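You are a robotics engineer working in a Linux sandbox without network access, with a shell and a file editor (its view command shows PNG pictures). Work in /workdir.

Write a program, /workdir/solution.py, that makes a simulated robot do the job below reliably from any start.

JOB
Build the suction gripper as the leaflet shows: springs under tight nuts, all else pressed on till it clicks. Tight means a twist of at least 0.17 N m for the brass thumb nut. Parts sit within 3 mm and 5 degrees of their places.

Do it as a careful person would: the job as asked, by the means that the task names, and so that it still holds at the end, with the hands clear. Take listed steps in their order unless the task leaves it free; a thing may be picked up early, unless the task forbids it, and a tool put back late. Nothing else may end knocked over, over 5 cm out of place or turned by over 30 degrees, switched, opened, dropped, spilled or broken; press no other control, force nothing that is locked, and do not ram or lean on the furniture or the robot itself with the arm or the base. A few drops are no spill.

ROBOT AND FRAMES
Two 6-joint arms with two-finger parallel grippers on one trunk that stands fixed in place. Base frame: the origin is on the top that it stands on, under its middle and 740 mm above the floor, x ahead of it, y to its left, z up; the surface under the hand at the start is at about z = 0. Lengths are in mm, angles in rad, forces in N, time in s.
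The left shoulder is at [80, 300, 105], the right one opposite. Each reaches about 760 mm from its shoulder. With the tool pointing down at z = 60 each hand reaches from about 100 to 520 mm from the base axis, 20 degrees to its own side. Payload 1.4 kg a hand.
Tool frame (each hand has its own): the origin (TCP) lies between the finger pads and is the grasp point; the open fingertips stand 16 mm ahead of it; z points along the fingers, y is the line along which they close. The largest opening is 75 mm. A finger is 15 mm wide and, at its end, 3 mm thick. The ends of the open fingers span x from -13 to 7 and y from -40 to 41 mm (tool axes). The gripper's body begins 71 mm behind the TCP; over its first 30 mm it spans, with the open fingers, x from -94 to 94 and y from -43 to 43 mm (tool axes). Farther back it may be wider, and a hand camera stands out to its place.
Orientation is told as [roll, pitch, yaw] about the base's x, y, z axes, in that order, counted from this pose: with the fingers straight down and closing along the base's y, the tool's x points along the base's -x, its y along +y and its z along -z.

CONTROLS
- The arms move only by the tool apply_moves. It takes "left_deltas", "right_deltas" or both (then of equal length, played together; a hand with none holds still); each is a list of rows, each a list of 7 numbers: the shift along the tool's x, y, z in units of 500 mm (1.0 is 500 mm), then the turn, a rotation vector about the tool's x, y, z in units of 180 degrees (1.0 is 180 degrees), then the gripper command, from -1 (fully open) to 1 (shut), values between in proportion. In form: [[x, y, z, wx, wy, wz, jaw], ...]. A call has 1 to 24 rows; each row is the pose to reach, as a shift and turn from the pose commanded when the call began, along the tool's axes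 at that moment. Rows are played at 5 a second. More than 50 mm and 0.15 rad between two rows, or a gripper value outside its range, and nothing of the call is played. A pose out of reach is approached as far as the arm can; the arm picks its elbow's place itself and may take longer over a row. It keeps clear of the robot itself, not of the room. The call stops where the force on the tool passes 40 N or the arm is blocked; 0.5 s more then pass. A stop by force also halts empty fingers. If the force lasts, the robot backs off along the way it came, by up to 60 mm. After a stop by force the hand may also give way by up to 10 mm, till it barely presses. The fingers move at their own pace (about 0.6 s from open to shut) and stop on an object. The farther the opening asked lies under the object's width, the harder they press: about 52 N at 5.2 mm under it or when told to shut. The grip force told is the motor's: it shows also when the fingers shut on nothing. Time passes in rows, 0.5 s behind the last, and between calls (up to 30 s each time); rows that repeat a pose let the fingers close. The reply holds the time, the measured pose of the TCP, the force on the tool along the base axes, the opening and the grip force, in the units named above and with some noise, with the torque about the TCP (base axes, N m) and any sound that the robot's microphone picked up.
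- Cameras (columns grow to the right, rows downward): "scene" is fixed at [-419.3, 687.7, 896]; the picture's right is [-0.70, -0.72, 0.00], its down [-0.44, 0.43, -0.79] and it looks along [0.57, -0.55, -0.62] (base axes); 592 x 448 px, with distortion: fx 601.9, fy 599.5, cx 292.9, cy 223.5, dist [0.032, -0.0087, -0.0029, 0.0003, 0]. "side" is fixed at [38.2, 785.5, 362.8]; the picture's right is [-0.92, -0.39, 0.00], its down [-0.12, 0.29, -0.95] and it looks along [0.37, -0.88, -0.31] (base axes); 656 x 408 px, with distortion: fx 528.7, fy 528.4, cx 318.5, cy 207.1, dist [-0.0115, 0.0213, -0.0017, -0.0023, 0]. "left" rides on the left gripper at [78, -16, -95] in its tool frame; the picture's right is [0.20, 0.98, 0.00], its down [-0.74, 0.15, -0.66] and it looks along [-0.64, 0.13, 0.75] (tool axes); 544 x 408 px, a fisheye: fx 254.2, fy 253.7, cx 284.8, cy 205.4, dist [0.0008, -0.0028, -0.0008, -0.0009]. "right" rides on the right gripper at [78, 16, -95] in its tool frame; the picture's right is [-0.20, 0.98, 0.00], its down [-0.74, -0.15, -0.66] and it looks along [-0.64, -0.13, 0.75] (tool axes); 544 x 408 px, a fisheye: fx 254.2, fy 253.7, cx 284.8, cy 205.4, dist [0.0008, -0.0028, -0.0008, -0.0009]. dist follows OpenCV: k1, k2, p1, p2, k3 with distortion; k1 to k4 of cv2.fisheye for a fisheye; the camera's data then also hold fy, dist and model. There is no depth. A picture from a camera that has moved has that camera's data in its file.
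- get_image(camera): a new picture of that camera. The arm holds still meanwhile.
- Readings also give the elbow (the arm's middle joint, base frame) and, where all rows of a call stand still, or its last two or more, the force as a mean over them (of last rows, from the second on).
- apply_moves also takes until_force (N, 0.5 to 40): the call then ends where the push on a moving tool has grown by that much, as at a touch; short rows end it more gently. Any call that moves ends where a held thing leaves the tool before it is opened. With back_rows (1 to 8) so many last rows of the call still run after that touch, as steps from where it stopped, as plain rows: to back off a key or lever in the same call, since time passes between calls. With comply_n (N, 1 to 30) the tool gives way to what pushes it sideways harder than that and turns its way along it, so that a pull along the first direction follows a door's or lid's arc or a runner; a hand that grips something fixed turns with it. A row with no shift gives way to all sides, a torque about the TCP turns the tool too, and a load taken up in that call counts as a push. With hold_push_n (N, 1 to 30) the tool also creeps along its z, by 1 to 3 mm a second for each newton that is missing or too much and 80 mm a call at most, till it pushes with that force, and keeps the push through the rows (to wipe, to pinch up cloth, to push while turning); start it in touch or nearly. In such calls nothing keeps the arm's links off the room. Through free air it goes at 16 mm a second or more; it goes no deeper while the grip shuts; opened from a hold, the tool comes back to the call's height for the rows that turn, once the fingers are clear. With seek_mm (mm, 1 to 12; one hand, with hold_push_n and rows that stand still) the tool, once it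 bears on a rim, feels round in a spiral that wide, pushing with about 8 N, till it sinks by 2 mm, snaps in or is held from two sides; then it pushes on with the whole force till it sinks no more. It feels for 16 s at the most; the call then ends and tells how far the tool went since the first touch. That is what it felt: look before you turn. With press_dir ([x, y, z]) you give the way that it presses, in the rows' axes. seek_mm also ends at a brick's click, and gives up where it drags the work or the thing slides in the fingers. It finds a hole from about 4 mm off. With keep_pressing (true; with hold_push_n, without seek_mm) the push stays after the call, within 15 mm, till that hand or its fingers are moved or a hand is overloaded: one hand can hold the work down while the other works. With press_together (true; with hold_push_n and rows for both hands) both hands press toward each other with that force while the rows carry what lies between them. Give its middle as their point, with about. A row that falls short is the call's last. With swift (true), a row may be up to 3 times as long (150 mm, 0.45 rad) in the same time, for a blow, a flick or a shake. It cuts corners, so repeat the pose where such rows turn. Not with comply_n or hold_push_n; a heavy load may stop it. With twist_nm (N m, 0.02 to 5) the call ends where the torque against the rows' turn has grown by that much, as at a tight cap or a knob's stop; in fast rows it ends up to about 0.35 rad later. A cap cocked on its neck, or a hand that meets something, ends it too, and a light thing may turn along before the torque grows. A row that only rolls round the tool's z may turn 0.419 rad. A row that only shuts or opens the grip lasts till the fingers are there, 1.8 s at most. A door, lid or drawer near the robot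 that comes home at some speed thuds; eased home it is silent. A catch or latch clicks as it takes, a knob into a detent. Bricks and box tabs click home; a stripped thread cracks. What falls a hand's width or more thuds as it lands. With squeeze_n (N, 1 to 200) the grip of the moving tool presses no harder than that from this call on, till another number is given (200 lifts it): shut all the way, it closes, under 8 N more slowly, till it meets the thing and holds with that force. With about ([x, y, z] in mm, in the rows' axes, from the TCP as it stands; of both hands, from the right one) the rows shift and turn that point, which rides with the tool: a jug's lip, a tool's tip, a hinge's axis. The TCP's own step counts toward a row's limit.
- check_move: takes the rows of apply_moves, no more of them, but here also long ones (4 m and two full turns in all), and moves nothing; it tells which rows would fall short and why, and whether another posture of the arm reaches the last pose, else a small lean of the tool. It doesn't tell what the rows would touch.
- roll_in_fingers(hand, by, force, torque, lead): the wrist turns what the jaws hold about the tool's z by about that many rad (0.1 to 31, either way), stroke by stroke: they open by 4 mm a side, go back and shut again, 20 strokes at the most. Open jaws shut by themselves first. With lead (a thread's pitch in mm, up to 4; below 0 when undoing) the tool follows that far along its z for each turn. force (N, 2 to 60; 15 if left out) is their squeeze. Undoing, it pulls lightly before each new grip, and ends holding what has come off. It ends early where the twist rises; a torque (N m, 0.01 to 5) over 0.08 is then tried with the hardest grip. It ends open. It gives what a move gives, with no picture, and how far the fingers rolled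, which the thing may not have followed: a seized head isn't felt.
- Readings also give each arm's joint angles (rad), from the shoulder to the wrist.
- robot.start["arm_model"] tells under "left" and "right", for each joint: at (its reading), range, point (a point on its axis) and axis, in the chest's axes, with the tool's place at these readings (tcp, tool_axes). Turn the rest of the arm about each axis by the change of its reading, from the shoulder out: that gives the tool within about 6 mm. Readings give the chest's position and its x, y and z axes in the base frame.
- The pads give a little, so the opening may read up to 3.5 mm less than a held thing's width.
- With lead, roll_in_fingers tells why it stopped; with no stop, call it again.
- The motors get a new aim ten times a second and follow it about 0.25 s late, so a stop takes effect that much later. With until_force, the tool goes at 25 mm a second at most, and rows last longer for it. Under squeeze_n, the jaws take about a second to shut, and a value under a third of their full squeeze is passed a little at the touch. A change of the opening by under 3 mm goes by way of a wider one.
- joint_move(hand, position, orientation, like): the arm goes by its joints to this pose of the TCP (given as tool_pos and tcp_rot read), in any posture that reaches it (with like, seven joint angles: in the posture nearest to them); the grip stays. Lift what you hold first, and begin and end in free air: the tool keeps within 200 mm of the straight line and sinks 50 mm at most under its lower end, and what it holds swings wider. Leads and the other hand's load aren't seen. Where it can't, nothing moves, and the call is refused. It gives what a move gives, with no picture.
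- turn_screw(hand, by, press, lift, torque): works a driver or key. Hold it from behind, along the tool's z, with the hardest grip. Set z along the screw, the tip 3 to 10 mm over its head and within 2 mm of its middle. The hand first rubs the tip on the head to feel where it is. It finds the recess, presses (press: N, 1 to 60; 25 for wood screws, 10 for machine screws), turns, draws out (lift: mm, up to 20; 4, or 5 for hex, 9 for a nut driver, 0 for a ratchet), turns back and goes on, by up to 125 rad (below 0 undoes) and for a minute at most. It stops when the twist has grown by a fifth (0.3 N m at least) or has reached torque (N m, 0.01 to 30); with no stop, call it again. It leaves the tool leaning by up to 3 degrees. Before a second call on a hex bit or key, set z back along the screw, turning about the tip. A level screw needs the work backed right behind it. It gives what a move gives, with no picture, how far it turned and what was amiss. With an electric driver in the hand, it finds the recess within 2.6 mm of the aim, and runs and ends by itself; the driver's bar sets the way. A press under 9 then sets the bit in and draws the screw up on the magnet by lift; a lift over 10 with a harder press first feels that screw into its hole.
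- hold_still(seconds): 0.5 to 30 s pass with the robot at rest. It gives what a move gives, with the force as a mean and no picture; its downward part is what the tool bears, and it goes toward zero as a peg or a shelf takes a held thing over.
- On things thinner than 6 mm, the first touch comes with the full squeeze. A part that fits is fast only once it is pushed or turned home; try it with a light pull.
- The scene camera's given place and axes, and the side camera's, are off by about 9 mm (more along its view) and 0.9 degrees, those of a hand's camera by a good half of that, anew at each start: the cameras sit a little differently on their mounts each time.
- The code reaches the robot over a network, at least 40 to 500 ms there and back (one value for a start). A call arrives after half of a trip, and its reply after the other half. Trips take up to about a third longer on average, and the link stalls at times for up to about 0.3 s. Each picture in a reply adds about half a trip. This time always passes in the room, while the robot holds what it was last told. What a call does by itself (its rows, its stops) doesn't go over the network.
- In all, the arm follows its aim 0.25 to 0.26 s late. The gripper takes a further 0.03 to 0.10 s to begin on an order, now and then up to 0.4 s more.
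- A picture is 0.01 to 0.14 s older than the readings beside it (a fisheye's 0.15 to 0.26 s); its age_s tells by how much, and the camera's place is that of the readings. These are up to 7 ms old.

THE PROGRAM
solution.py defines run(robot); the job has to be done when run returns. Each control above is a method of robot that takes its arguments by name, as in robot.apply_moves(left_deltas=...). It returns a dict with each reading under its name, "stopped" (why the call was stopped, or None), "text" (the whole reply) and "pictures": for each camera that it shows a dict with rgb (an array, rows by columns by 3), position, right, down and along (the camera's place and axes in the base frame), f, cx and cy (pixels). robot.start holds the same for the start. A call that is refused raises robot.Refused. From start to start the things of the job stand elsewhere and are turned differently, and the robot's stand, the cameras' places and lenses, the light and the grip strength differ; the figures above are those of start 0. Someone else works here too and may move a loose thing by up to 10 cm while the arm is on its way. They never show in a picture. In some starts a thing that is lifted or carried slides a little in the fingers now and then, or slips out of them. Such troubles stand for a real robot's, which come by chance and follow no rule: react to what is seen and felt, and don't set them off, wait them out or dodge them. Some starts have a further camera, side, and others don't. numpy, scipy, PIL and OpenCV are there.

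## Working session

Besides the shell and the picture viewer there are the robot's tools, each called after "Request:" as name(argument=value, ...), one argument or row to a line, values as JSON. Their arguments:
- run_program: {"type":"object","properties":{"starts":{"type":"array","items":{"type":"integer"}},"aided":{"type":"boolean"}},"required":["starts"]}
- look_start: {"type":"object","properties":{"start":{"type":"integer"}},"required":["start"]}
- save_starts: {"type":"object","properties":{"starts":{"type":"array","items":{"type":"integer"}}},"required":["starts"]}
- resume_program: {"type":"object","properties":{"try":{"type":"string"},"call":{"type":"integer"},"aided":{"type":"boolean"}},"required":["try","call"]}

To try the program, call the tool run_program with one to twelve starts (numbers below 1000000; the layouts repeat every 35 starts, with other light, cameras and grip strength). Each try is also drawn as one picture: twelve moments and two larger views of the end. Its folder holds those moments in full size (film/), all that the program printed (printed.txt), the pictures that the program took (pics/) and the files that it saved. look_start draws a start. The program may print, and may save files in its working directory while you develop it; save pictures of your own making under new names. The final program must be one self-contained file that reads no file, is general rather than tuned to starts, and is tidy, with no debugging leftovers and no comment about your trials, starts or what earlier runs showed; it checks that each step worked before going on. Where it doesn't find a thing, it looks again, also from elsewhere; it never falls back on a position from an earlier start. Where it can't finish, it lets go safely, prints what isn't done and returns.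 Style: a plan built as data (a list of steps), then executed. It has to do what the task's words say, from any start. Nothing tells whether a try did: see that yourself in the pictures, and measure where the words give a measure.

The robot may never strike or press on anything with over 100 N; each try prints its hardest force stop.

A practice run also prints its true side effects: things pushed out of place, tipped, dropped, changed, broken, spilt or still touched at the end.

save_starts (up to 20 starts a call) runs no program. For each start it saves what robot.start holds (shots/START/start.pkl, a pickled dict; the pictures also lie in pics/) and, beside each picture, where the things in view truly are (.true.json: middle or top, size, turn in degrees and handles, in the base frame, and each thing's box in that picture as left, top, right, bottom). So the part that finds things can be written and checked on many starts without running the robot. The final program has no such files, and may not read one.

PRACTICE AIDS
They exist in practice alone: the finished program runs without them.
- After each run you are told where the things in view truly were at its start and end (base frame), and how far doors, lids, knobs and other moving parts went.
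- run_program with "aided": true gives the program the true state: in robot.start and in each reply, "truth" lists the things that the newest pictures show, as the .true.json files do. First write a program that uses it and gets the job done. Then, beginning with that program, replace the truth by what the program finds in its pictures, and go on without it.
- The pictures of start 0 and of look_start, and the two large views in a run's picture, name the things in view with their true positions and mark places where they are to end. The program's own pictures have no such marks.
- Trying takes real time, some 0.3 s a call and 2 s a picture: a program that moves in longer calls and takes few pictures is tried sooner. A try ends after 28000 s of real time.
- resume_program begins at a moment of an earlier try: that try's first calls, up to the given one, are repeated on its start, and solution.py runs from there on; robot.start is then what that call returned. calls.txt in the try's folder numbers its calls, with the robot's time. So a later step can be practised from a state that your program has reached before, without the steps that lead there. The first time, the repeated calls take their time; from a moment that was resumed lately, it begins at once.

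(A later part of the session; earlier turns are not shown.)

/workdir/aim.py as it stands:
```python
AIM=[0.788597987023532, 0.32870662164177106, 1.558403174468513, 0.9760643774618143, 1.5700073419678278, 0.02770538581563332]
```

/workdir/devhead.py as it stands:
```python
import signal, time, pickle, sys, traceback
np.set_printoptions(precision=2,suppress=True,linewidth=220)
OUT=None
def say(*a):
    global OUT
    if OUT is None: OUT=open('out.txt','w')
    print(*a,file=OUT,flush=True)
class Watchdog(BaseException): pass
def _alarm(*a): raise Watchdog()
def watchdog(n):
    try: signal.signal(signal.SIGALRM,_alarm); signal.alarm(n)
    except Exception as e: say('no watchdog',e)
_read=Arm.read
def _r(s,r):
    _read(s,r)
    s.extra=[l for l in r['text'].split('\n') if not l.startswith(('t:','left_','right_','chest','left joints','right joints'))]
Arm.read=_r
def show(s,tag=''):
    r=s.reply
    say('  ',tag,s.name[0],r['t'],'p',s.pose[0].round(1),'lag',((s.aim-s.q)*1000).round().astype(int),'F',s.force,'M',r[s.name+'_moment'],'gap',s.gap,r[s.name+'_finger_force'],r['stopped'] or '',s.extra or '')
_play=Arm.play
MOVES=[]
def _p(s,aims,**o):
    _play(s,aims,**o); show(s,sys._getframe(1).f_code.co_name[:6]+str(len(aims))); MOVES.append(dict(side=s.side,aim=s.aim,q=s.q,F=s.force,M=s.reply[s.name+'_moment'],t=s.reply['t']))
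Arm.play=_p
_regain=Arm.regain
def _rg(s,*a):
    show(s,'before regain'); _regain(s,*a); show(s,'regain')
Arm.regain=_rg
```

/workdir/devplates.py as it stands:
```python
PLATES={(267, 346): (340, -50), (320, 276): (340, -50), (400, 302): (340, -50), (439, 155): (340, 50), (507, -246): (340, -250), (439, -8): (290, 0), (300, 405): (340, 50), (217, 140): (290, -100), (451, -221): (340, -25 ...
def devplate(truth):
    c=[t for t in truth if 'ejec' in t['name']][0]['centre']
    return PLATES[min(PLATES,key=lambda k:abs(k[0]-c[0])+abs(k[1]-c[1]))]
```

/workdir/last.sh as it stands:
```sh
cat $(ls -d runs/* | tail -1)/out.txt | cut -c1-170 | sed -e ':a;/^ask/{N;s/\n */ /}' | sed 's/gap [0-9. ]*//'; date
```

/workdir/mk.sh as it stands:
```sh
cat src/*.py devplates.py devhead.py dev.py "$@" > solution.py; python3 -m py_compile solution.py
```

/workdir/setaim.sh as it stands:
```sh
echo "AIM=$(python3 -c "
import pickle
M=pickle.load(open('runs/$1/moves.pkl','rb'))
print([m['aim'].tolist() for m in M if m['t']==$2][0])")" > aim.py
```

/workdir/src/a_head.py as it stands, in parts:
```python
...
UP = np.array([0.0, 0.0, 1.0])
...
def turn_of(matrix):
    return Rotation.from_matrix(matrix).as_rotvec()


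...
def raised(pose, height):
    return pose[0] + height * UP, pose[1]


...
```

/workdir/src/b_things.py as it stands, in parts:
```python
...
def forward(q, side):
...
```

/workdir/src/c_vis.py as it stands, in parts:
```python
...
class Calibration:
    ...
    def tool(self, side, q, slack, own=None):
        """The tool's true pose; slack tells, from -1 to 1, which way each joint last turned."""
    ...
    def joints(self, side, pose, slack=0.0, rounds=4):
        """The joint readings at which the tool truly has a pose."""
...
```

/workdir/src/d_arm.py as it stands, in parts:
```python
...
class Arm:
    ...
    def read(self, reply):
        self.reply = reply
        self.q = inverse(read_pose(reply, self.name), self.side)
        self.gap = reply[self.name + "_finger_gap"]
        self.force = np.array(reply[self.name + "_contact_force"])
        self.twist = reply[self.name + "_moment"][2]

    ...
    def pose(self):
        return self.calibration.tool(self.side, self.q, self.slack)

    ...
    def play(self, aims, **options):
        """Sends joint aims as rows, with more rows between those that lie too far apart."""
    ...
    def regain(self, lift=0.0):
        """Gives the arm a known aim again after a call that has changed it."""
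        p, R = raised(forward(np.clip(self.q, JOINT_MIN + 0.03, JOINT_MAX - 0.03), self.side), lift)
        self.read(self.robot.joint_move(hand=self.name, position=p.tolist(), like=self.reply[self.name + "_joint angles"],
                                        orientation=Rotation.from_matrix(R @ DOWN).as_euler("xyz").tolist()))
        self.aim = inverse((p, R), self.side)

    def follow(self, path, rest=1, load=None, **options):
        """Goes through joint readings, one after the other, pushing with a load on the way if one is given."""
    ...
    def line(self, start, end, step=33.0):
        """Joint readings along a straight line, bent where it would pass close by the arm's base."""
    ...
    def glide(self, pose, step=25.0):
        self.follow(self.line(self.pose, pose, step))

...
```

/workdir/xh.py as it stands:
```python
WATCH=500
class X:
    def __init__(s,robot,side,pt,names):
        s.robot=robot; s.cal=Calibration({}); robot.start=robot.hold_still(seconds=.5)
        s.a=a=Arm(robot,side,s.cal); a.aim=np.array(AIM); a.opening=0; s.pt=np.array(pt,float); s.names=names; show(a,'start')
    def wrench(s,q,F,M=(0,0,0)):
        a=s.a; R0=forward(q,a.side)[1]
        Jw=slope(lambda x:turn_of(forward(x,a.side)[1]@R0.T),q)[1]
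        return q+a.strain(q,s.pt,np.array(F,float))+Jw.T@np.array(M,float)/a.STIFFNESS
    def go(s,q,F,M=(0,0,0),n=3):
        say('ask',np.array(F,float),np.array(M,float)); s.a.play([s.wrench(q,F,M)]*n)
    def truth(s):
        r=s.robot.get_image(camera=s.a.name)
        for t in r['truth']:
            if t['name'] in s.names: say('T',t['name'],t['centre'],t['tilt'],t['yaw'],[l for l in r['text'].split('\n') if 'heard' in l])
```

Request:
resume_program(
  try="012_start0",
  call=217,
  aided=true,
)

```text
start 0: the program ran to its end; ended at 389 s after 33 calls; force stops 0; side effects: sg silencer is still touched; picture: runs/020_start0/film.png
truly, at the start (base frame, mm): spring middle [467.0, 189.0, 13.0], turned 146.0 degrees; spring middle [338.0, 86.0, 13.0], turned 8.0 degrees; spring middle [472.0, 150.0, 13.0], turned 6.0 degrees; spring middle [524.0, 244.0, 13.0], turned 174.0 degrees; vacuum ejector middle [267.0, 346.0, 16.0], turned -85.0 degrees; silencer middle [526.0, -48.0, 13.0], turned 155.0 degrees; box probe middle [413.0, -222.0, 26.0], turned 116.0 degrees; blanking cap middle [213.0, -235.0, 9.0], turned -144.0 degrees; blanking cap middle [486.0, -305.0, 9.0], turned -180.0 degrees; brass thumb nut middle [364.0, 246.0, 8.0], turned -115.0 degrees; suction cup middle [468.0, -153.0, 19.0], turned -72.0 degrees; brass thumb nut middle [205.0, -21.0, 8.0], turned 35.0 degrees; suction cup middle [383.0, -380.0, 19.0], turned 17.0 degrees; brass thumb nut middle [294.0, 170.0, 8.0], turned -174.0 degrees; suction cup middle [387.0, -509.0, 19.0], turned -13.0 degrees; brass thumb nut middle [529.0, 287.0, 8.0], turned 157.0 degrees
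truly, at the end (base frame, mm): spring middle [467.0, 189.0, 13.0], turned 146.0 degrees; spring middle [338.0, 86.0, 13.0], turned 8.0 degrees; spring middle [472.0, 150.0, 13.0], turned 6.0 degrees; spring middle [524.0, 244.0, 13.0], turned 174.0 degrees; vacuum ejector middle [340.0, -26.0, 66.0], turned 90.0 degrees; silencer middle [340.0, -26.0, 87.0], turned 172.0 degrees; box probe middle [413.0, -222.0, 26.0], turned 116.0 degrees; blanking cap middle [390.0, -50.0, 59.0], turned -107.0 degrees; blanking cap middle [290.0, -50.0, 59.0], turned -131.0 degrees; brass thumb nut middle [364.0, 246.0, 8.0], turned -115.0 degrees; suction cup middle [468.0, -153.0, 19.0], turned -72.0 degrees; brass thumb nut middle [205.0, -21.0, 8.0], turned 35.0 degrees; suction cup middle [383.0, -380.0, 19.0], turned 17.0 degrees; brass thumb nut middle [294.0, 170.0, 8.0], turned -174.0 degrees; suction cup middle [387.0, -509.0, 19.0], turned -13.0 degrees; brass thumb nut middle [529.0, 287.0, 8.0], turned 157.0 degrees
```

```bash
cd /workdir && sh last.sh
```

```text
   start r 341.2 p [332.1 -23.9 101.4] lag [ 1 14 17 23  3 -4] F [1.2 1.3 1.1] M [-0.02, 0.02, -0.02] 
T vacuum ejector [340.0, -26.0, 66.0] 0 90.0 []
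T silencer [340.0, -26.0, 90.0] 1 172.0 []
ask [ 0.  0. -9.] [0. 0. 0.] go12 r 344.6 p [332.2 -23.6  97.6] lag [ 1 36 40 34  5  0] F [0.  0.  9.7] M [0.07, -0.09, -0.02] ['heard: snap, pop']
ask [0. 0. 0.] [0. 0. 0.] go1 r 345.5 p [332.1 -23.4  98.4] lag [-1  2  2  0 -2 -1] F [ 0.4 -0.3  2.1] M [0.04, -0.01, -0.02] 
   set_op2 r 346.8 p [332.  -23.2  98.6] lag [-2  4  0  2 -4 -1] F [-0.7  0.1 -0.6] M [0.02, -0.04, -0.04] 
T vacuum ejector [340.0, -26.0, 66.0] 0 90.0 []
T silencer [340.0, -26.0, 87.0] 0 172.0 []
open fingers on the ejector
   follow8 r 349.3 p [331.9 -18.  100.4] lag [ -7  22 -20  16  19  17] F [-1.9 -1.7 -0.6] M [0.03, 0.03, -0.01] 
   settle2 r 350.4 p [333.4 -18.9 100.2] lag [ -5  25 -14  10  17  13] F [-1.  -2.7 -1. ] M [0.03, 0.0, 0.05] 
   follow5 r 352.1 p [333.3 -19.   92.7] lag [ -7  18  24 -28 -19 -12] F [-0.1  0.7  3. ] M [0.03, 0.02, -0.02] ['heard: snap']
ask [ 0.  0. -6.] [0. 0. 0.] go3 r 353.4 p [333.3 -19.2  92.4] lag [-1 28 19  5  3  3] F [-0.3  1.2  5.4] M [0.07, 0.01, 0.0] 
ask [ 0.  0. -9.] [0. 0. 0.] go3 r 354.7 p [333.6 -19.2  92. ] lag [ 0 40 30  6  6  3] F [-0.9 -0.1  6.6] M [0.09, 0.02, 0.06] 
ask [  0.   0. -12.] [0. 0. 0.] go3 r 355.9 p [333.  -18.8  91.5] lag [-1 52 41  6  8  3] F [ 0.  -1.1  9.8] M [0.16, 0.01, 0.02] 
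ask [  0.   0. -15.] [0. 0. 0.] go3 r 357.2 p [332.9 -18.8  91. ] lag [-1 67 48 11  9  3] F [ 0.  -0.2 13. ] M [0.2, 0.07, 0.02] 
ask [  0.   0. -20.] [0. 0. 0.] go3 r 358.5 p [332.9 -19.   90.2] lag [-1 88 65 14 12  3] F [ 0.1  0.9 16.6] M [0.27, 0.04, -0.01] 
ask [  0.   0. -20.] [0. 0. 0.] go3 r 359.8 p [332.9 -19.   90.2] lag [-1 88 65 14 12  3] F [-0.4  0.1 17.7] M [0.26, 0.02, -0.01] 
ask [  0.   0. -20.] [0. 0. 0.] go3 r 361.1 p [333.  -19.1  90.1] lag [-1 87 65 13 13  3] F [ 0.7  0.6 19.3] M [0.27, 0.03, -0.03] 
ask [0. 0. 0.] [0. 0. 0.] go3 r 362.6 p [333.2 -19.3  92.7] lag [ 0  1  1 -1  3  4] F [0.  0.  3.4] M [0.07, 0.02, 0.01] 
   follow3 r 363.9 p [334.  -17.6  99.8] lag [ -1   0 -14  16   1   9] F [-0.2 -1.1 -0.6] M [0.04, -0.03, 0.01] 
T vacuum ejector [340.0, -26.0, 66.0] 0 90.0 []
T silencer [340.0, -26.0, 87.0] 0 172.0 []
   follow8 r 366.6 p [332.7 -25.2  96.4] lag [  7 -32  22 -28 -21 -21] F [1.5 0.7 0.6] M [-0.05, 0.02, -0.01] 
   settle2 r 367.7 p [332.5 -23.6  98.7] lag [  9 -27  11 -22 -11 -12] F [ 2.2  0.9 -0.3] M [-0.02, 0.02, 0.0] 
   set_op5 r 369.6 p [332.4 -23.7  98.6] lag [  8 -25   6 -18 -14 -10] F [ 2.   1.2 -0.1] M [0.04, 0.08, -0.09] 
ask [0. 0. 0.] [0. 0. 0.] go6 r 371.5 p [332.8 -23.8  98.1] lag [ 2 -5  5 -5 -1  0] F [ 0.  -0.4 -0.9] M [0.02, 0.07, -0.02] 
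ask [0. 0. 3.] [0. 0. 0.] go6 r 373.4 p [332.6 -23.8  98.2] lag [  1 -18  -7 -17  -4  -1] F [0.8 0.4 0.6] M [0.03, 0.03, -0.03] 
ask [0. 0. 5.] [0. 0. 0.] go6 r 375.3 p [332.7 -23.8  98.4] lag [  1 -26 -15 -25  -4  -1] F [ 0.2  0.4 -1.6] M [-0.02, 0.01, -0.02] 
ask [0. 0. 7.] [0. 0. 0.] go6 r 377.1 p [332.6 -23.4 100.2] lag [  1 -31 -21 -34  -5  -3] F [-0.5 -2.3 -0.7] M [-0.02, -0.02, 0.02] ['heard: pop']
T vacuum ejector [340.0, -26.0, 66.0] 0 90.0 []
T silencer [340.0, -26.0, 89.0] 0 172.0 []
ask [0. 0. 0.] [0. 0. 0.] go6 r 379.3 p [332.2 -23.2  99.9] lag [ 0  1  3 -3 -4 -2] F [-0.6 -0.1  0.5] M [0.0, 0.03, 0.0] 
ask [ 0.  0. -4.] [0. 0. 0.] go6 r 381.2 p [332.  -22.8  99.4] lag [ 0 17 18 14 -1 -2] F [ 0.9 -0.1  0.7] M [0.04, -0.08, -0.03] 
ask [ 0.  0. -8.] [0. 0. 0.] go6 r 383.1 p [331.7 -23.   97.4] lag [ 0 32 31 33  0  0] F [ 0.2 -1.   7.5] M [0.03, 0.02, -0.06] ['heard: snap']
ask [  0.   0. -12.] [0. 0. 0.] go6 r 384.9 p [331.4 -23.4  96.7] lag [ 0 50 44 50  1 -1] F [ 1.4  0.2 10.1] M [0.05, 0.03, 0.01] 
ask [  0.   0. -12.] [0. 0. 0.] go6 r 386.9 p [331.4 -23.6  96.6] lag [ 1 50 44 50  1 -1] F [ 1.1  0.3 10.2] M [0.04, 0.03, -0.01] 
ask [0. 0. 0.] [0. 0. 0.] go6 r 388.9 p [333.  -23.9  97.9] lag [ 2 -5  4 -4 -4 -2] F [-0.4 -0.1 -0.5] M [0.03, 0.03, -0.01] 
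END 55s cpu 1
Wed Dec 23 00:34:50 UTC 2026
```

```bash
cd /workdir && grep -n " 385.9 " runs/012_start0/calls.txt; cat > x1.py <<'EOF'
WATCH=700
def main(robot):
    x=X(robot,-1,(0,0,33.8),('box probe',)); a=x.a
    P=a.pose; C=raised(P,2.7); say(P)
    off=lambda:a.pose[0]+a.pose[1]@x.pt-C[0]-C[1]@x.pt
    at=lambda o,h:(C[0]+(*o,h),C[1])
    def out():
        for f in(3,6,10,14):
            if off()[2]>2: break
            a.follow(a.line(a.pose,at(off()[:2],8),4),2,f*UP)
        a.glide(at((0,0),8),4)
    out()
    for o in((0,0),(1.5,0),(0,-1.5),(-2,2),(3,1),(-1,-3)):
        a.glide(at(o,6),4); a.glide(at(o,0),3); say('SEEK from',off())
        d=a.pose[1].T@-UP
        a.read(robot.apply_moves(right_deltas=[[0,0,0,0,0,0,1]]*3,hold_push_n=10,seek_mm=4,press_dir=d.tolist())); show(a,'seek'); say('  to',off()); x.truth()
        a.regain(); out()
EOF
sh setaim.sh 012_start0 385.9; sh mk.sh aim.py xh.py x1.py
```

```text
251:251 385.9 s apply_moves
```

Request:
resume_program(
  try="012_start0",
  call=251,
  aided=true,
)

```text
start 0: the program ran to its end; ended at 529 s after 45 calls; force stops 0; side effects: sg probe is still touched; picture: runs/021_start0/film.png
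truly, at the start (base frame, mm): spring middle [467.0, 189.0, 13.0], turned 146.0 degrees; spring middle [338.0, 86.0, 13.0], turned 8.0 degrees; spring middle [472.0, 150.0, 13.0], turned 6.0 degrees; spring middle [524.0, 244.0, 13.0], turned 174.0 degrees; vacuum ejector middle [267.0, 346.0, 16.0], turned -85.0 degrees; silencer middle [526.0, -48.0, 13.0], turned 155.0 degrees; box probe middle [413.0, -222.0, 26.0], turned 116.0 degrees; blanking cap middle [213.0, -235.0, 9.0], turned -144.0 degrees; blanking cap middle [486.0, -305.0, 9.0], turned -180.0 degrees; brass thumb nut middle [364.0, 246.0, 8.0], turned -115.0 degrees; suction cup middle [468.0, -153.0, 19.0], turned -72.0 degrees; brass thumb nut middle [205.0, -21.0, 8.0], turned 35.0 degrees; suction cup middle [383.0, -380.0, 19.0], turned 17.0 degrees; brass thumb nut middle [294.0, 170.0, 8.0], turned -174.0 degrees; suction cup middle [387.0, -509.0, 19.0], turned -13.0 degrees; brass thumb nut middle [529.0, 287.0, 8.0], turned 157.0 degrees
truly, at the end (base frame, mm): spring middle [467.0, 189.0, 13.0], turned 146.0 degrees; spring middle [338.0, 86.0, 13.0], turned 8.0 degrees; spring middle [472.0, 150.0, 13.0], turned 6.0 degrees; spring middle [524.0, 244.0, 13.0], turned 174.0 degrees; vacuum ejector middle [340.0, -26.0, 66.0], turned 90.0 degrees; silencer middle [340.0, -26.0, 87.0], turned 172.0 degrees; box probe middle [339.0, -87.0, 94.0], turned 141.0 degrees; blanking cap middle [390.0, -50.0, 59.0], turned -107.0 degrees; blanking cap middle [290.0, -50.0, 59.0], turned -131.0 degrees; brass thumb nut middle [364.0, 246.0, 8.0], turned -115.0 degrees; suction cup middle [468.0, -153.0, 19.0], turned -72.0 degrees; brass thumb nut middle [205.0, -21.0, 8.0], turned 35.0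 degrees; suction cup middle [383.0, -380.0, 19.0], turned 17.0 degrees; brass thumb nut middle [294.0, 170.0, 8.0], turned -174.0 degrees; suction cup middle [387.0, -509.0, 19.0], turned -13.0 degrees; brass thumb nut middle [529.0, 287.0, 8.0], turned 157.0 degrees
```

```bash
cd /workdir && cat $(ls -d runs/* | tail -1)/out.txt | cut -c1-330
```

```text
   start r 387.1 p [334.3 -84.9  90.9] lag [ 1 23 12  0  1  5] F [-0.5 -0.1  3.3] M [-0.02, 0.01, -0.01] gap 16.9 52.0  
(array([334.3 , -84.9 ,  90.85]), array([[-0.79, -0.6 ,  0.12],
       [-0.6 ,  0.8 ,  0.08],
       [-0.14, -0.01, -0.99]]))
   follow5 r 388.8 p [336.  -84.2 104.5] lag [  2 -36 -14  12   2   6] F [ 0.3  0.1 -1.5] M [0.0, -0.04, 0.02] gap 16.9 51.8  
   follow2 r 389.9 p [334.  -85.3 101.6] lag [  6 -26  20 -24   1   5] F [1.3 0.6 1.1] M [-0.03, 0.01, 0.01] gap 16.9 52.6  
   follow2 r 391.0 p [333.9 -85.   99.4] lag [  5 -25  19 -25   1   4] F [1.7 0.4 0.2] M [-0.03, 0.0, 0.04] gap 16.9 51.7  
   follow3 r 392.2 p [334.5 -84.5  94.8] lag [  5 -24  22 -26   1   4] F [0.9 0.  0.2] M [-0.03, -0.01, 0.01] gap 16.9 51.9  
SEEK from [0.31 0.47 1.24]
   seek r 404.2 p [335.3 -86.3  83.3] lag [  7 -22 -25  23  -4   4] F [0.6 0.5 1.7] M [-0.02, 0.05, 0.01] gap 16.9 52.2 stopped in row 3 (right hand): it sank and bears again, or is held from two sides; the commanded pose is now the measured one ['the right tool went since the first touch: [0.1, 0.2, -5.8]', 'heard: snap', 'stop
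  to [  1.3   -1.4  -10.26]
T box probe [340.0, -88.0, 76.0] 0 142.0 []
   before regain r 404.2 p [335.3 -86.3  83.3] lag [  7 -22 -25  23  -4   4] F [0.6 0.5 1.7] M [-0.02, 0.05, 0.01] gap 16.9 52.2 stopped in row 3 (right hand): it sank and bears again, or is held from two sides; the commanded pose is now the measured one ['the right tool went since the first touch: [0.1, 0.2, -5.8]', 'heard: sna
   regain r 405.3 p [334.2 -85.2  83.9] lag [-1  1 -1  0  0 -1] F [0.  0.7 1.4] M [-0.04, 0.03, -0.02] gap 16.9 52.3  
   follow7 r 407.4 p [335.8 -84.2  99.7] lag [ -4  -5 -22  18 -16 -13] F [-1.8 -1.1 -1.6] M [0.01, -0.04, 0.0] gap 16.9 52.1  ['heard: pop']
   follow2 r 408.5 p [333.  -85.5  99. ] lag [ -5 -30  16  15 -15 -10] F [ 1.9  0.4 -1.2] M [0.0, -0.1, -0.02] gap 16.9 52.3  
   follow2 r 409.6 p [334.5 -84.7  99.4] lag [ -7 -29  13 -20 -15  -8] F [1.6 1.9 0.4] M [-0.01, 0.01, 0.0] gap 16.9 52.5  
   follow3 r 410.9 p [335.5 -84.1  94. ] lag [ -9  19  11 -17 -14  10] F [0.5 0.2 1.2] M [-0.05, 0.01, 0.0] gap 16.9 51.5  
SEEK from [1.24 0.93 0.49]
   seek r 428.2 p [335.4 -82.5  92.8] lag [-13  20   6  -7 -23 -14] F [ 0.5 -0.2 11. ] M [-0.12, 0.05, 0.02] gap 16.9 52.2  ['the right tool went since the first touch: [0.0, 0.7, 0.0]']
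  to [ 1.5   2.46 -0.68]
T box probe [341.0, -86.0, 86.0] 1 140.0 []
   before regain r 428.2 p [335.4 -82.5  92.8] lag [-13  20   6  -7 -23 -14] F [ 0.5 -0.2 11. ] M [-0.12, 0.05, 0.02] gap 16.9 52.2  ['the right tool went since the first touch: [0.0, 0.7, 0.0]']
   regain r 429.3 p [335.6 -83.4  93.8] lag [ 0  4  0 -2 -2  0] F [0.6 0.8 3.3] M [-0.01, 0.01, 0.03] gap 16.9 52.5  
   follow4 r 430.8 p [337.  -82.1 105.8] lag [  0  15 -24  21 -17 -14] F [-1.5 -1.1 -1.2] M [0.02, -0.01, -0.01] gap 16.9 51.8  
   follow3 r 432.1 p [331.7 -86.  100. ] lag [ -6  14  11  18 -14  -8] F [-0.2  0.6  0.8] M [-0.01, -0.04, -0.05] gap 16.9 52.7  
   follow2 r 433.2 p [333.1 -86.   98.9] lag [-10 -26  21 -25 -15  13] F [1.6 0.7 0.3] M [-0.01, 0.02, 0.0] gap 16.9 51.6  
   follow3 r 434.5 p [332.4 -86.2  94. ] lag [-10 -27  24 -33 -15  13] F [0.8 1.6 1.3] M [-0.03, -0.03, 0.01] gap 16.9 52.3  
SEEK from [-2.11 -1.45  0.43]
   seek r 452.2 p [332.5 -85.1  87.4] lag [ -3  28 -75  75  -1  -2] F [0.2 0.6 7.2] M [-0.01, 0.0, 0.03] gap 16.9 52.1  ['the right tool went since the first touch: [1.5, -0.2, -6.1]']
  to [-0.61  1.43 -5.84]
T box probe [339.0, -89.0, 80.0] 3 140.0 []
   before regain r 452.2 p [332.5 -85.1  87.4] lag [ -3  28 -75  75  -1  -2] F [0.2 0.6 7.2] M [-0.01, 0.0, 0.03] gap 16.9 52.1  ['the right tool went since the first touch: [1.5, -0.2, -6.1]']
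   regain r 453.3 p [333.  -85.9  87.9] lag [ 0  2  0 -1 -2 -1] F [0.9 0.5 1.3] M [-0.03, 0.04, 0.0] gap 16.9 52.1  
   follow6 r 455.2 p [336.5 -84.8 107.6] lag [ 10  22 -27  23  15 -11] F [-3.  -1.7 -1.2] M [0.03, -0.01, -0.02] gap 16.9 51.6  
   follow3 r 456.5 p [332.9 -86.4 101.4] lag [ 9 21 18 14 16 -9] F [ 0.2 -0.1  1.5] M [0.04, 0.0, 0.02] gap 16.9 52.3  
   follow2 r 457.6 p [331.8 -82.2  99. ] lag [  6 -24  18 -20  17  11] F [1.9 0.6 0.5] M [0.02, 0.04, 0.04] gap 16.9 51.5  
   follow3 r 458.9 p [331.3 -83.3  94.1] lag [ -2 -23  19 -25  17   9] F [1.1 1.  2.5] M [0.01, 0.02, 0.02] gap 16.9 52.2  
SEEK from [-3.11  1.54  0.51]
   seek r 476.6 p [330.9 -82.1  92.8] lag [-14   7 -24  22  -7 -15] F [-0.3 -0.4 10.4] M [-0.13, 0.0, -0.01] gap 16.9 52.2  ['the right tool went since the first touch: [0.3, 0.7, -0.2]']
  to [-2.05  2.77 -0.52]
T box probe [337.0, -85.0, 86.0] 2 140.0 []
   before regain r 476.6 p [330.9 -82.1  92.8] lag [-14   7 -24  22  -7 -15] F [-0.3 -0.4 10.4] M [-0.13, 0.0, -0.01] gap 16.9 52.2  ['the right tool went since the first touch: [0.3, 0.7, -0.2]']
   regain r 477.7 p [330.6 -82.2  93.7] lag [-2  3 -1  0  0 -1] F [-0.5  0.6  4.2] M [0.0, 0.0, 0.01] gap 16.9 52.3  
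   follow4 r 479.2 p [332.4 -80.2 108. ] lag [ -9  17 -19  15 -18 -11] F [-1.8 -1.5 -0.4] M [0.01, -0.05, 0.0] gap 16.9 51.1  
   follow4 r 480.7 p [332.7 -84.1 101.4] lag [-10  17  17 -20 -18 -12] F [-0.4  0.1 -0.1] M [-0.06, 0.03, -0.05] gap 16.9 52.1  
   follow3 r 482.0 p [335.8 -82.7 100. ] lag [-11  20 -20 -20 -18 -12] F [-1.6 -1.2 -1.7] M [-0.04, -0.02, -0.04] gap 16.9 51.8  
   follow4 r 483.5 p [336.  -83.1  93.6] lag [ -9  19  18 -22 -15 -10] F [ 0.7  0.4 -0.3] M [-0.06, 0.04, -0.01] gap 16.9 51.8  
SEEK from [1.64 1.84 0.08]
   seek r 500.8 p [335.9 -81.5  93. ] lag [-15  19  15 -16 -23 -18] F [ 0.3  0.2 11. ] M [-0.07, 0.01, 0.02] gap 16.9 52.3  ['the right tool went since the first touch: [0.0, 0.7, 0.0]']
  to [ 1.68  3.33 -0.52]
T box probe [342.0, -85.0, 86.0] 1 142.0 []
   before regain r 500.8 p [335.9 -81.5  93. ] lag [-15  19  15 -16 -23 -18] F [ 0.3  0.2 11. ] M [-0.07, 0.01, 0.02] gap 16.9 52.3  ['the right tool went since the first touch: [0.0, 0.7, 0.0]']
   regain r 502.0 p [335.9 -82.7  93.5] lag [-1  3  0 -3 -3  1] F [-0.9  0.8  3.4] M [-0.02, 0.05, 0.05] gap 16.9 51.6  
   follow5 r 503.7 p [336.7 -81.4 102.2] lag [ -6  -9 -26  21 -20   9] F [-0.5 -0.4 -1.6] M [0.01, -0.02, 0.02] gap 16.9 52.2  
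   follow3 r 504.9 p [331.  -85.9  98.9] lag [ -7 -25   8  19 -15 -14] F [2.4 2.7 0.2] M [-0.01, -0.07, -0.03] gap 16.9 52.1  
   follow2 r 506.0 p [332.1 -88.8  97.1] lag [ -6 -27  11 -18  16 -12] F [1.1 1.9 0.5] M [0.01, 0.06, 0.0] gap 16.9 52.0  
   follow3 r 507.3 p [331.6 -89.2  94.1] lag [ -6 -22  14 -22  19  13] F [2.6 0.7 1.2] M [0.0, 0.05, 0.04] gap 16.9 52.2  
SEEK from [-2.83 -4.34  0.57]
   seek r 525.0 p [331.5 -88.3  92.8] lag [-15  10 -33  30  -2 -14] F [-0.1  0.5 10.9] M [0.0, 0.05, 0.04] gap 16.9 52.3  ['the right tool went since the first touch: [0.4, 0.7, -0.1]']
  to [-1.5  -3.15 -0.55]
T box probe [337.0, -91.0, 86.0] 2 140.0 []
   before regain r 525.0 p [331.5 -88.3  92.8] lag [-15  10 -33  30  -2 -14] F [-0.1  0.5 10.9] M [0.0, 0.05, 0.04] gap 16.9 52.3  ['the right tool went since the first touch: [0.4, 0.7, -0.1]']
   regain r 526.2 p [331.6 -88.9  93.8] lag [ 0  3  0 -1  2  2] F [0.3 0.3 4.7] M [0.02, 0.02, -0.01] gap 16.9 52.0  
   follow4 r 527.7 p [333.3 -87.2 108. ] lag [ -9  22 -25  19 -21  -9] F [-2.3 -1.4 -0.7] M [0.01, -0.02, -0.03] gap 16.9 52.0  
   follow3 r 529.0 p [333.5 -84.8 101.2] lag [ -8  23 -29  21 -15  11] F [-2.4 -1.5 -1.4] M [-0.04, -0.03, -0.02] gap 16.9 52.2  
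END 124s cpu 1
```

```bash
cd /workdir && cat > x1.py <<'EOF'
WATCH=700
def main(robot):
    x=X(robot,-1,(0,0,33.8),('box probe',)); a=x.a
    P=a.pose; C=raised(P,30)
    off=lambda:(lambda T:T[0]+T[1]@x.pt-C[0]-C[1]@x.pt)(x.cal.tool(-1,a.q,0))
    at=lambda o,h:(C[0]+(*o,h),C[1])
    a.glide(C,6)
    rng=np.random.default_rng(0)
    for name,amp,shares in(('A',.015,(1,1,.66,.33,0,0)),('B',.025,(1,1,.5,0,0)),('C',.012,(1,1,0,0)),('D',.02,(1,1,.7,.45,.25,.1,0,0))):
        way=np.array([1,-1,-1,-1,1,1]); lag=np.where(way>0,a.LAG[1],a.LAG[-1]); E=[];L=[]
        for k in range(9):
            o=rng.normal(0,1.5,2); q=x.cal.joints(-1,at(o,0))
            back=q-way*amp+np.where(way<0,a.LAG[1],a.LAG[-1])
            a.play([back,back]+[q+lag-way*amp*s for s in shares[1:]])
            lag=a.aim-a.q; E.append(off()[:2]-o); L.append(lag*1000)
        say(name,'rms',np.sqrt((np.array(E[1:])**2).mean(0)),'lag',np.mean(L,0),np.std(L,0))
EOF
sh mk.sh aim.py xh.py x1.py
```

```text
(no output)
```

Request:
resume_program(
  try="012_start0",
  call=251,
  aided=false,
)

```text
start 0: the program ran to its end; ended at 470 s after 38 calls; force stops 0; side effects: sg probe is still touched; picture: runs/022_start0/film.png
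truly, at the start (base frame, mm): spring middle [467.0, 189.0, 13.0], turned 146.0 degrees; spring middle [338.0, 86.0, 13.0], turned 8.0 degrees; spring middle [472.0, 150.0, 13.0], turned 6.0 degrees; spring middle [524.0, 244.0, 13.0], turned 174.0 degrees; vacuum ejector middle [267.0, 346.0, 16.0], turned -85.0 degrees; silencer middle [526.0, -48.0, 13.0], turned 155.0 degrees; box probe middle [413.0, -222.0, 26.0], turned 116.0 degrees; blanking cap middle [213.0, -235.0, 9.0], turned -144.0 degrees; blanking cap middle [486.0, -305.0, 9.0], turned -180.0 degrees; brass thumb nut middle [364.0, 246.0, 8.0], turned -115.0 degrees; suction cup middle [468.0, -153.0, 19.0], turned -72.0 degrees; brass thumb nut middle [205.0, -21.0, 8.0], turned 35.0 degrees; suction cup middle [383.0, -380.0, 19.0], turned 17.0 degrees; brass thumb nut middle [294.0, 170.0, 8.0], turned -174.0 degrees; suction cup middle [387.0, -509.0, 19.0], turned -13.0 degrees; brass thumb nut middle [529.0, 287.0, 8.0], turned 157.0 degrees
truly, at the end (base frame, mm): spring middle [467.0, 189.0, 13.0], turned 146.0 degrees; spring middle [338.0, 86.0, 13.0], turned 8.0 degrees; spring middle [472.0, 150.0, 13.0], turned 6.0 degrees; spring middle [524.0, 244.0, 13.0], turned 174.0 degrees; vacuum ejector middle [340.0, -26.0, 66.0], turned 90.0 degrees; silencer middle [340.0, -26.0, 87.0], turned 172.0 degrees; box probe middle [342.0, -86.0, 113.0], turned 141.0 degrees; blanking cap middle [390.0, -50.0, 59.0], turned -107.0 degrees; blanking cap middle [290.0, -50.0, 59.0], turned -131.0 degrees; brass thumb nut middle [364.0, 246.0, 8.0], turned -115.0 degrees; suction cup middle [468.0, -153.0, 19.0], turned -72.0 degrees; brass thumb nut middle [205.0, -21.0, 8.0], turned 35.0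 degrees; suction cup middle [383.0, -380.0, 19.0], turned 17.0 degrees; brass thumb nut middle [294.0, 170.0, 8.0], turned -174.0 degrees; suction cup middle [387.0, -509.0, 19.0], turned -13.0 degrees; brass thumb nut middle [529.0, 287.0, 8.0], turned 157.0 degrees
```

```bash
cd /workdir && cat $(ls -d runs/* | tail -1)/out.txt | cut -c1-130 | sed 's/ F .*//'
```

```text
   start r 387.1 p [334.3 -84.9  90.9] lag [ 1 23 12  0  1  5]
   follow7 r 389.2 p [334.2 -84.6 119.9] lag [  0 -29 -13  12   1   6]
   main7 r 391.3 p [335.1 -85.8 118.6] lag [ 10 -35 -13 -27  21  12]
   main7 r 393.6 p [336.1 -85.3 120.2] lag [  9 -34 -14 -23  18  12]
   main7 r 395.9 p [332.7 -84.7 120.9] lag [  5 -26 -22 -17  14  10]
   main7 r 398.1 p [336.7 -85.1 118.6] lag [ 10 -33 -21 -19  18   9]
   main7 r 400.4 p [332.4 -87.5 121.9] lag [  7 -30 -18 -25  14   6]
   main7 r 402.7 p [335.3 -87.1 119.8] lag [ 15 -28 -24 -18  19  14]
   main7 r 405.0 p [329.2 -83.8 119.4] lag [  6 -31 -23 -19  15   8]
   main7 r 407.3 p [334.5 -85.6 122. ] lag [  7 -34 -12 -20  15   6]
   main7 r 409.6 p [334.  -86.6 120.8] lag [  8 -41  -2 -31  14   8]
A rms [1.27 1.04] lag [  8.35 -32.51 -16.63 -22.1   16.55   9.4 ] [2.75 4.13 6.7  4.6  2.31 2.67]
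   main6 r 411.6 p [335.4 -81.9 119.6] lag [  4 -34 -10 -25  18   9]
   main6 r 413.7 p [334.2 -86.5 122. ] lag [ 11 -26 -15 -27  20  13]
   main6 r 415.8 p [334.4 -84.9 118.5] lag [ 12 -30 -17 -21  18  13]
   main6 r 417.9 p [335.  -84.8 120.5] lag [ 10 -26 -22 -18  23  15]
   main6 r 420.0 p [333.7 -87.  120.6] lag [ 10 -30 -16 -22  20  12]
   main6 r 422.1 p [332.7 -85.8 120.3] lag [  9 -24 -24 -19  19  10]
   main6 r 424.2 p [333.5 -84.  121.5] lag [  6 -35  -5 -31  20  10]
   main6 r 426.3 p [334.9 -86.1 119.7] lag [  9 -32 -11 -26  17  12]
   main6 r 428.4 p [332.8 -84.7 119.5] lag [  5 -28 -21 -22  17  10]
B rms [0.96 1.34] lag [  8.36 -29.2  -15.61 -23.42  19.05  11.63] [2.57 3.69 5.71 3.97 1.6  1.75]
   main5 r 430.2 p [334.4 -85.8 119.5] lag [  8 -26 -21 -17  15   9]
   main5 r 432.1 p [337.9 -82.8 122. ] lag [ 12 -30  -9 -20  17  11]
   main5 r 434.0 p [329.  -83.9 118. ] lag [  7 -28 -22 -20  18  11]
   main5 r 435.9 p [337.3 -86.  120.6] lag [ 12 -22 -28 -15  18  13]
   main5 r 437.8 p [335.2 -85.1 120.9] lag [ 10 -30 -16 -23  18  14]
   main5 r 439.7 p [336.4 -84.1 118.8] lag [ 12 -31 -21 -23  18  19]
   main5 r 441.8 p [336.8 -82.1 120.7] lag [  8 -31 -20 -21  14   9]
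   main5 r 443.6 p [336.4 -87.8 122. ] lag [ 10 -32 -13 -25  14  11]
   main5 r 445.5 p [332.9 -81.8 118.6] lag [  3 -36 -13 -22  15   5]
C rms [1.79 1.41] lag [  9.2  -29.63 -18.25 -20.71  16.43  11.14] [2.75 3.73 5.64 2.93 1.81 3.73]
   main9 r 448.2 p [333.9 -83.8 118.7] lag [  7 -37 -10 -24  16  10]
   main9 r 450.9 p [334.4 -85.6 120.3] lag [  9 -35 -13 -26  18  10]
   main9 r 453.6 p [334.4 -85.7 120.6] lag [  8 -39  -7 -24  15   9]
   main9 r 456.3 p [333.  -87.2 121.6] lag [  8 -30 -13 -20  17   7]
   main9 r 459.0 p [336.5 -88.  118.5] lag [ 12 -32 -19 -21  21  11]
   main9 r 461.7 p [335.3 -85.5 122. ] lag [  9 -27 -19 -18  15  11]
   main9 r 464.4 p [336.4 -83.7 119.1] lag [ 11 -34 -15 -23  21  10]
   main9 r 467.0 p [335.  -88.5 120.3] lag [  6 -36 -12 -27  12   6]
   main9 r 469.7 p [336.7 -83.4 121.1] lag [ 10 -39  -5 -24  21  10]
D rms [1.14 0.93] lag [  8.76 -34.23 -12.55 -22.99  17.33   9.25] [1.88 3.85 4.52 2.67 2.94 1.5 ]
END 93s cpu 1
```

```bash
cd /workdir && cat > x1.py <<'EOF'
WATCH=700
def main(robot):
    x=X(robot,-1,(0,0,33.8),('box probe',)); a=x.a
    P=a.pose; C=raised(P,30)
    at=lambda o,h:(C[0]+(*o,h),C[1])
    a.glide(C,6)
    rng=np.random.default_rng(0)
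    def ja(): return np.array(a.reply['right_joint angles'])[[0,1,3,4,5,6]]
    for name,amp,shares in(('A',.015,(1,1,.66,.33,0,0)),):
        way=np.array([1,-1,-1,-1,1,1]); lag=np.where(way>0,a.LAG[1],a.LAG[-1]); E=[];L=[]
        for k in range(10):
            o=rng.normal(0,1.5,2); q=x.cal.joints(-1,at(o,0))
            back=q-way*amp+np.where(way<0,a.LAG[1],a.LAG[-1])
            a.play([back,back]+[q+lag-way*amp*s for s in shares[1:]])
            L.append((a.aim-a.q)*1000); E.append((a.aim-ja())*1000); say('J',E[-1],forward(ja(),-1)[0]-forward(a.q,-1)[0],1000*turn_of(forward(ja(),-1)[1]@forward(a.q,-1)[1].T))
            if k%3==0:
                a.read(robot.hold_still(seconds=.5)); say('H',(a.aim-ja())*1000,forward(ja(),-1)[0]-forward(a.q,-1)[0])
                pic=robot.get_image(camera='right')['pictures']['right']; T=forward(a.q,-1); U=forward(ja(),-1)
                say('cam',(np.array(pic['position'])-T[0])@T[1],(np.array(pic['position'])-U[0])@U[1])
        say(name,'lag',np.mean(L,0),np.std(L,0)); say(name,'lag',np.mean(E,0),np.std(E,0))
EOF
sh mk.sh aim.py xh.py x1.py
```

```text
(no output)
```

Request:
resume_program(
  try="012_start0",
  call=251,
  aided=false,
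)

```text
start 0: the program ran to its end; ended at 418 s after 20 calls; force stops 0; side effects: sg probe is still touched; picture: runs/023_start0/film.png
truly, at the start (base frame, mm): spring middle [467.0, 189.0, 13.0], turned 146.0 degrees; spring middle [338.0, 86.0, 13.0], turned 8.0 degrees; spring middle [472.0, 150.0, 13.0], turned 6.0 degrees; spring middle [524.0, 244.0, 13.0], turned 174.0 degrees; vacuum ejector middle [267.0, 346.0, 16.0], turned -85.0 degrees; silencer middle [526.0, -48.0, 13.0], turned 155.0 degrees; box probe middle [413.0, -222.0, 26.0], turned 116.0 degrees; blanking cap middle [213.0, -235.0, 9.0], turned -144.0 degrees; blanking cap middle [486.0, -305.0, 9.0], turned -180.0 degrees; brass thumb nut middle [364.0, 246.0, 8.0], turned -115.0 degrees; suction cup middle [468.0, -153.0, 19.0], turned -72.0 degrees; brass thumb nut middle [205.0, -21.0, 8.0], turned 35.0 degrees; suction cup middle [383.0, -380.0, 19.0], turned 17.0 degrees; brass thumb nut middle [294.0, 170.0, 8.0], turned -174.0 degrees; suction cup middle [387.0, -509.0, 19.0], turned -13.0 degrees; brass thumb nut middle [529.0, 287.0, 8.0], turned 157.0 degrees
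truly, at the end (base frame, mm): spring middle [467.0, 189.0, 13.0], turned 146.0 degrees; spring middle [338.0, 86.0, 13.0], turned 8.0 degrees; spring middle [472.0, 150.0, 13.0], turned 6.0 degrees; spring middle [524.0, 244.0, 13.0], turned 174.0 degrees; vacuum ejector middle [340.0, -26.0, 66.0], turned 90.0 degrees; silencer middle [340.0, -26.0, 87.0], turned 172.0 degrees; box probe middle [341.0, -85.0, 109.0], turned 141.0 degrees; blanking cap middle [390.0, -50.0, 59.0], turned -107.0 degrees; blanking cap middle [290.0, -50.0, 59.0], turned -131.0 degrees; brass thumb nut middle [364.0, 246.0, 8.0], turned -115.0 degrees; suction cup middle [468.0, -153.0, 19.0], turned -72.0 degrees; brass thumb nut middle [205.0, -21.0, 8.0], turned 35.0 degrees; suction cup middle [383.0, -380.0, 19.0], turned 17.0 degrees; brass thumb nut middle [294.0, 170.0, 8.0], turned -174.0 degrees; suction cup middle [387.0, -509.0, 19.0], turned -13.0 degrees; brass thumb nut middle [529.0, 287.0, 8.0], turned 157.0 degrees
```

```bash
cd /workdir && cat $(ls -d runs/* | tail -1)/out.txt | cut -c1-150 | sed 's/ F .*//'
```

```text
   start r 387.1 p [334.3 -84.9  90.9] lag [ 1 23 12  0  1  5]
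   follow7 r 389.2 p [334.2 -84.6 119.9] lag [  0 -29 -13  12   1   6]
   main7 r 391.3 p [335.  -86.4 118. ] lag [  8 -35 -15 -27  14  13]
J [  7.55 -35.02 -14.42 -25.71  14.24  14.52] [0.27 0.25 0.15] [ 1.13 -1.17  1.86]
H [  7.55 -35.02 -14.42 -25.71  14.24  12.52] [ 0.12  0.22 -0.15]
cam [ 78.25  15.98 -94.03] [ 78.49  15.9  -94.17]
   main7 r 395.1 p [336.5 -84.8 120.1] lag [  7 -31 -12 -24  15  11]
J [  7.03 -31.68  -8.92 -26.57  16.18  10.  ] [-0.09  0.18  0.5 ] [ 0.48  0.9  -1.09]
   main7 r 397.4 p [334.2 -85.3 118. ] lag [  9 -29 -24 -17  17  13]
J [  8.78 -29.34 -21.69 -17.12  16.67  11.71] [0.27 0.18 0.21] [ 0.5  -0.32 -1.22]
   main7 r 399.7 p [336.7 -83.9 117.3] lag [  8 -33 -20 -19  19  12]
J [  8.06 -34.36 -19.5  -20.35  20.31  11.03] [-0.18  0.21 -0.23] [ 0.51  2.28 -0.96]
H [  8.06 -34.36 -19.5  -20.35  20.31  11.03] [-0.28  0.01 -0.53]
cam [ 78.43  16.02 -94.26] [ 78.3   15.91 -94.61]
   main7 r 403.4 p [333.3 -87.7 119.5] lag [  7 -31 -15 -27  15  10]
J [  6.98 -31.18 -14.43 -28.49  14.04  10.96] [-0.04 -0.34 -0.05] [-2.02  0.23  0.6 ]
   main7 r 405.7 p [334.4 -86.4 118.1] lag [  9 -32 -19 -22  14  11]
J [  9.97 -32.95 -17.51 -23.68  13.56  10.92] [ 0.05 -0.27 -0.02] [-0.76  1.15 -1.22]
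   main7 r 408.0 p [330.1 -85.9 117.3] lag [  5 -30 -24 -20  15  10]
J [  4.42 -31.99 -21.43 -20.67  14.02   9.33] [0.35 0.38 0.14] [-0.59 -1.22 -0.45]
H [  4.42 -31.99 -21.43 -20.67  14.02   9.33] [ 0.15  0.28 -0.16]
cam [ 78.42  16.02 -94.36] [ 78.63  15.94 -94.59]
   main7 r 411.7 p [334.3 -85.1 119. ] lag [  6 -28 -20 -12  15  11]
J [  5.05 -28.79 -18.66 -12.66  13.44  10.01] [ 0.    0.1  -0.01] [-1.49 -0.64 -0.53]
   main7 r 414.0 p [334.5 -85.5 117.9] lag [  6 -36 -15 -23  14  11]
J [  6.63 -35.91 -13.2  -24.02  14.39  11.59] [ 0.04 -0.1   0.25] [ 0.41  0.8  -0.1 ]
   main7 r 416.3 p [335.5 -82.6 117. ] lag [  4 -39 -13 -23  15   8]
J [  3.58 -38.27 -14.22 -23.69  14.64   6.52] [-0.47  0.02  0.09] [-0.45  0.16 -0.31]
H [  3.58 -38.27 -12.22 -23.69  13.64   6.52] [-0.1   0.08  0.37]
cam [ 78.52  16.1  -94.56] [ 78.58  16.03 -94.15]
A lag [  6.91 -32.41 -17.53 -21.4   15.26  11.09] [1.42 3.28 4.08 4.36 1.47 1.4 ]
A lag [  6.81 -32.95 -16.4  -22.3   15.15  10.66] [1.88 2.82 3.84 4.49 1.99 1.92]
END 37s cpu 1
```

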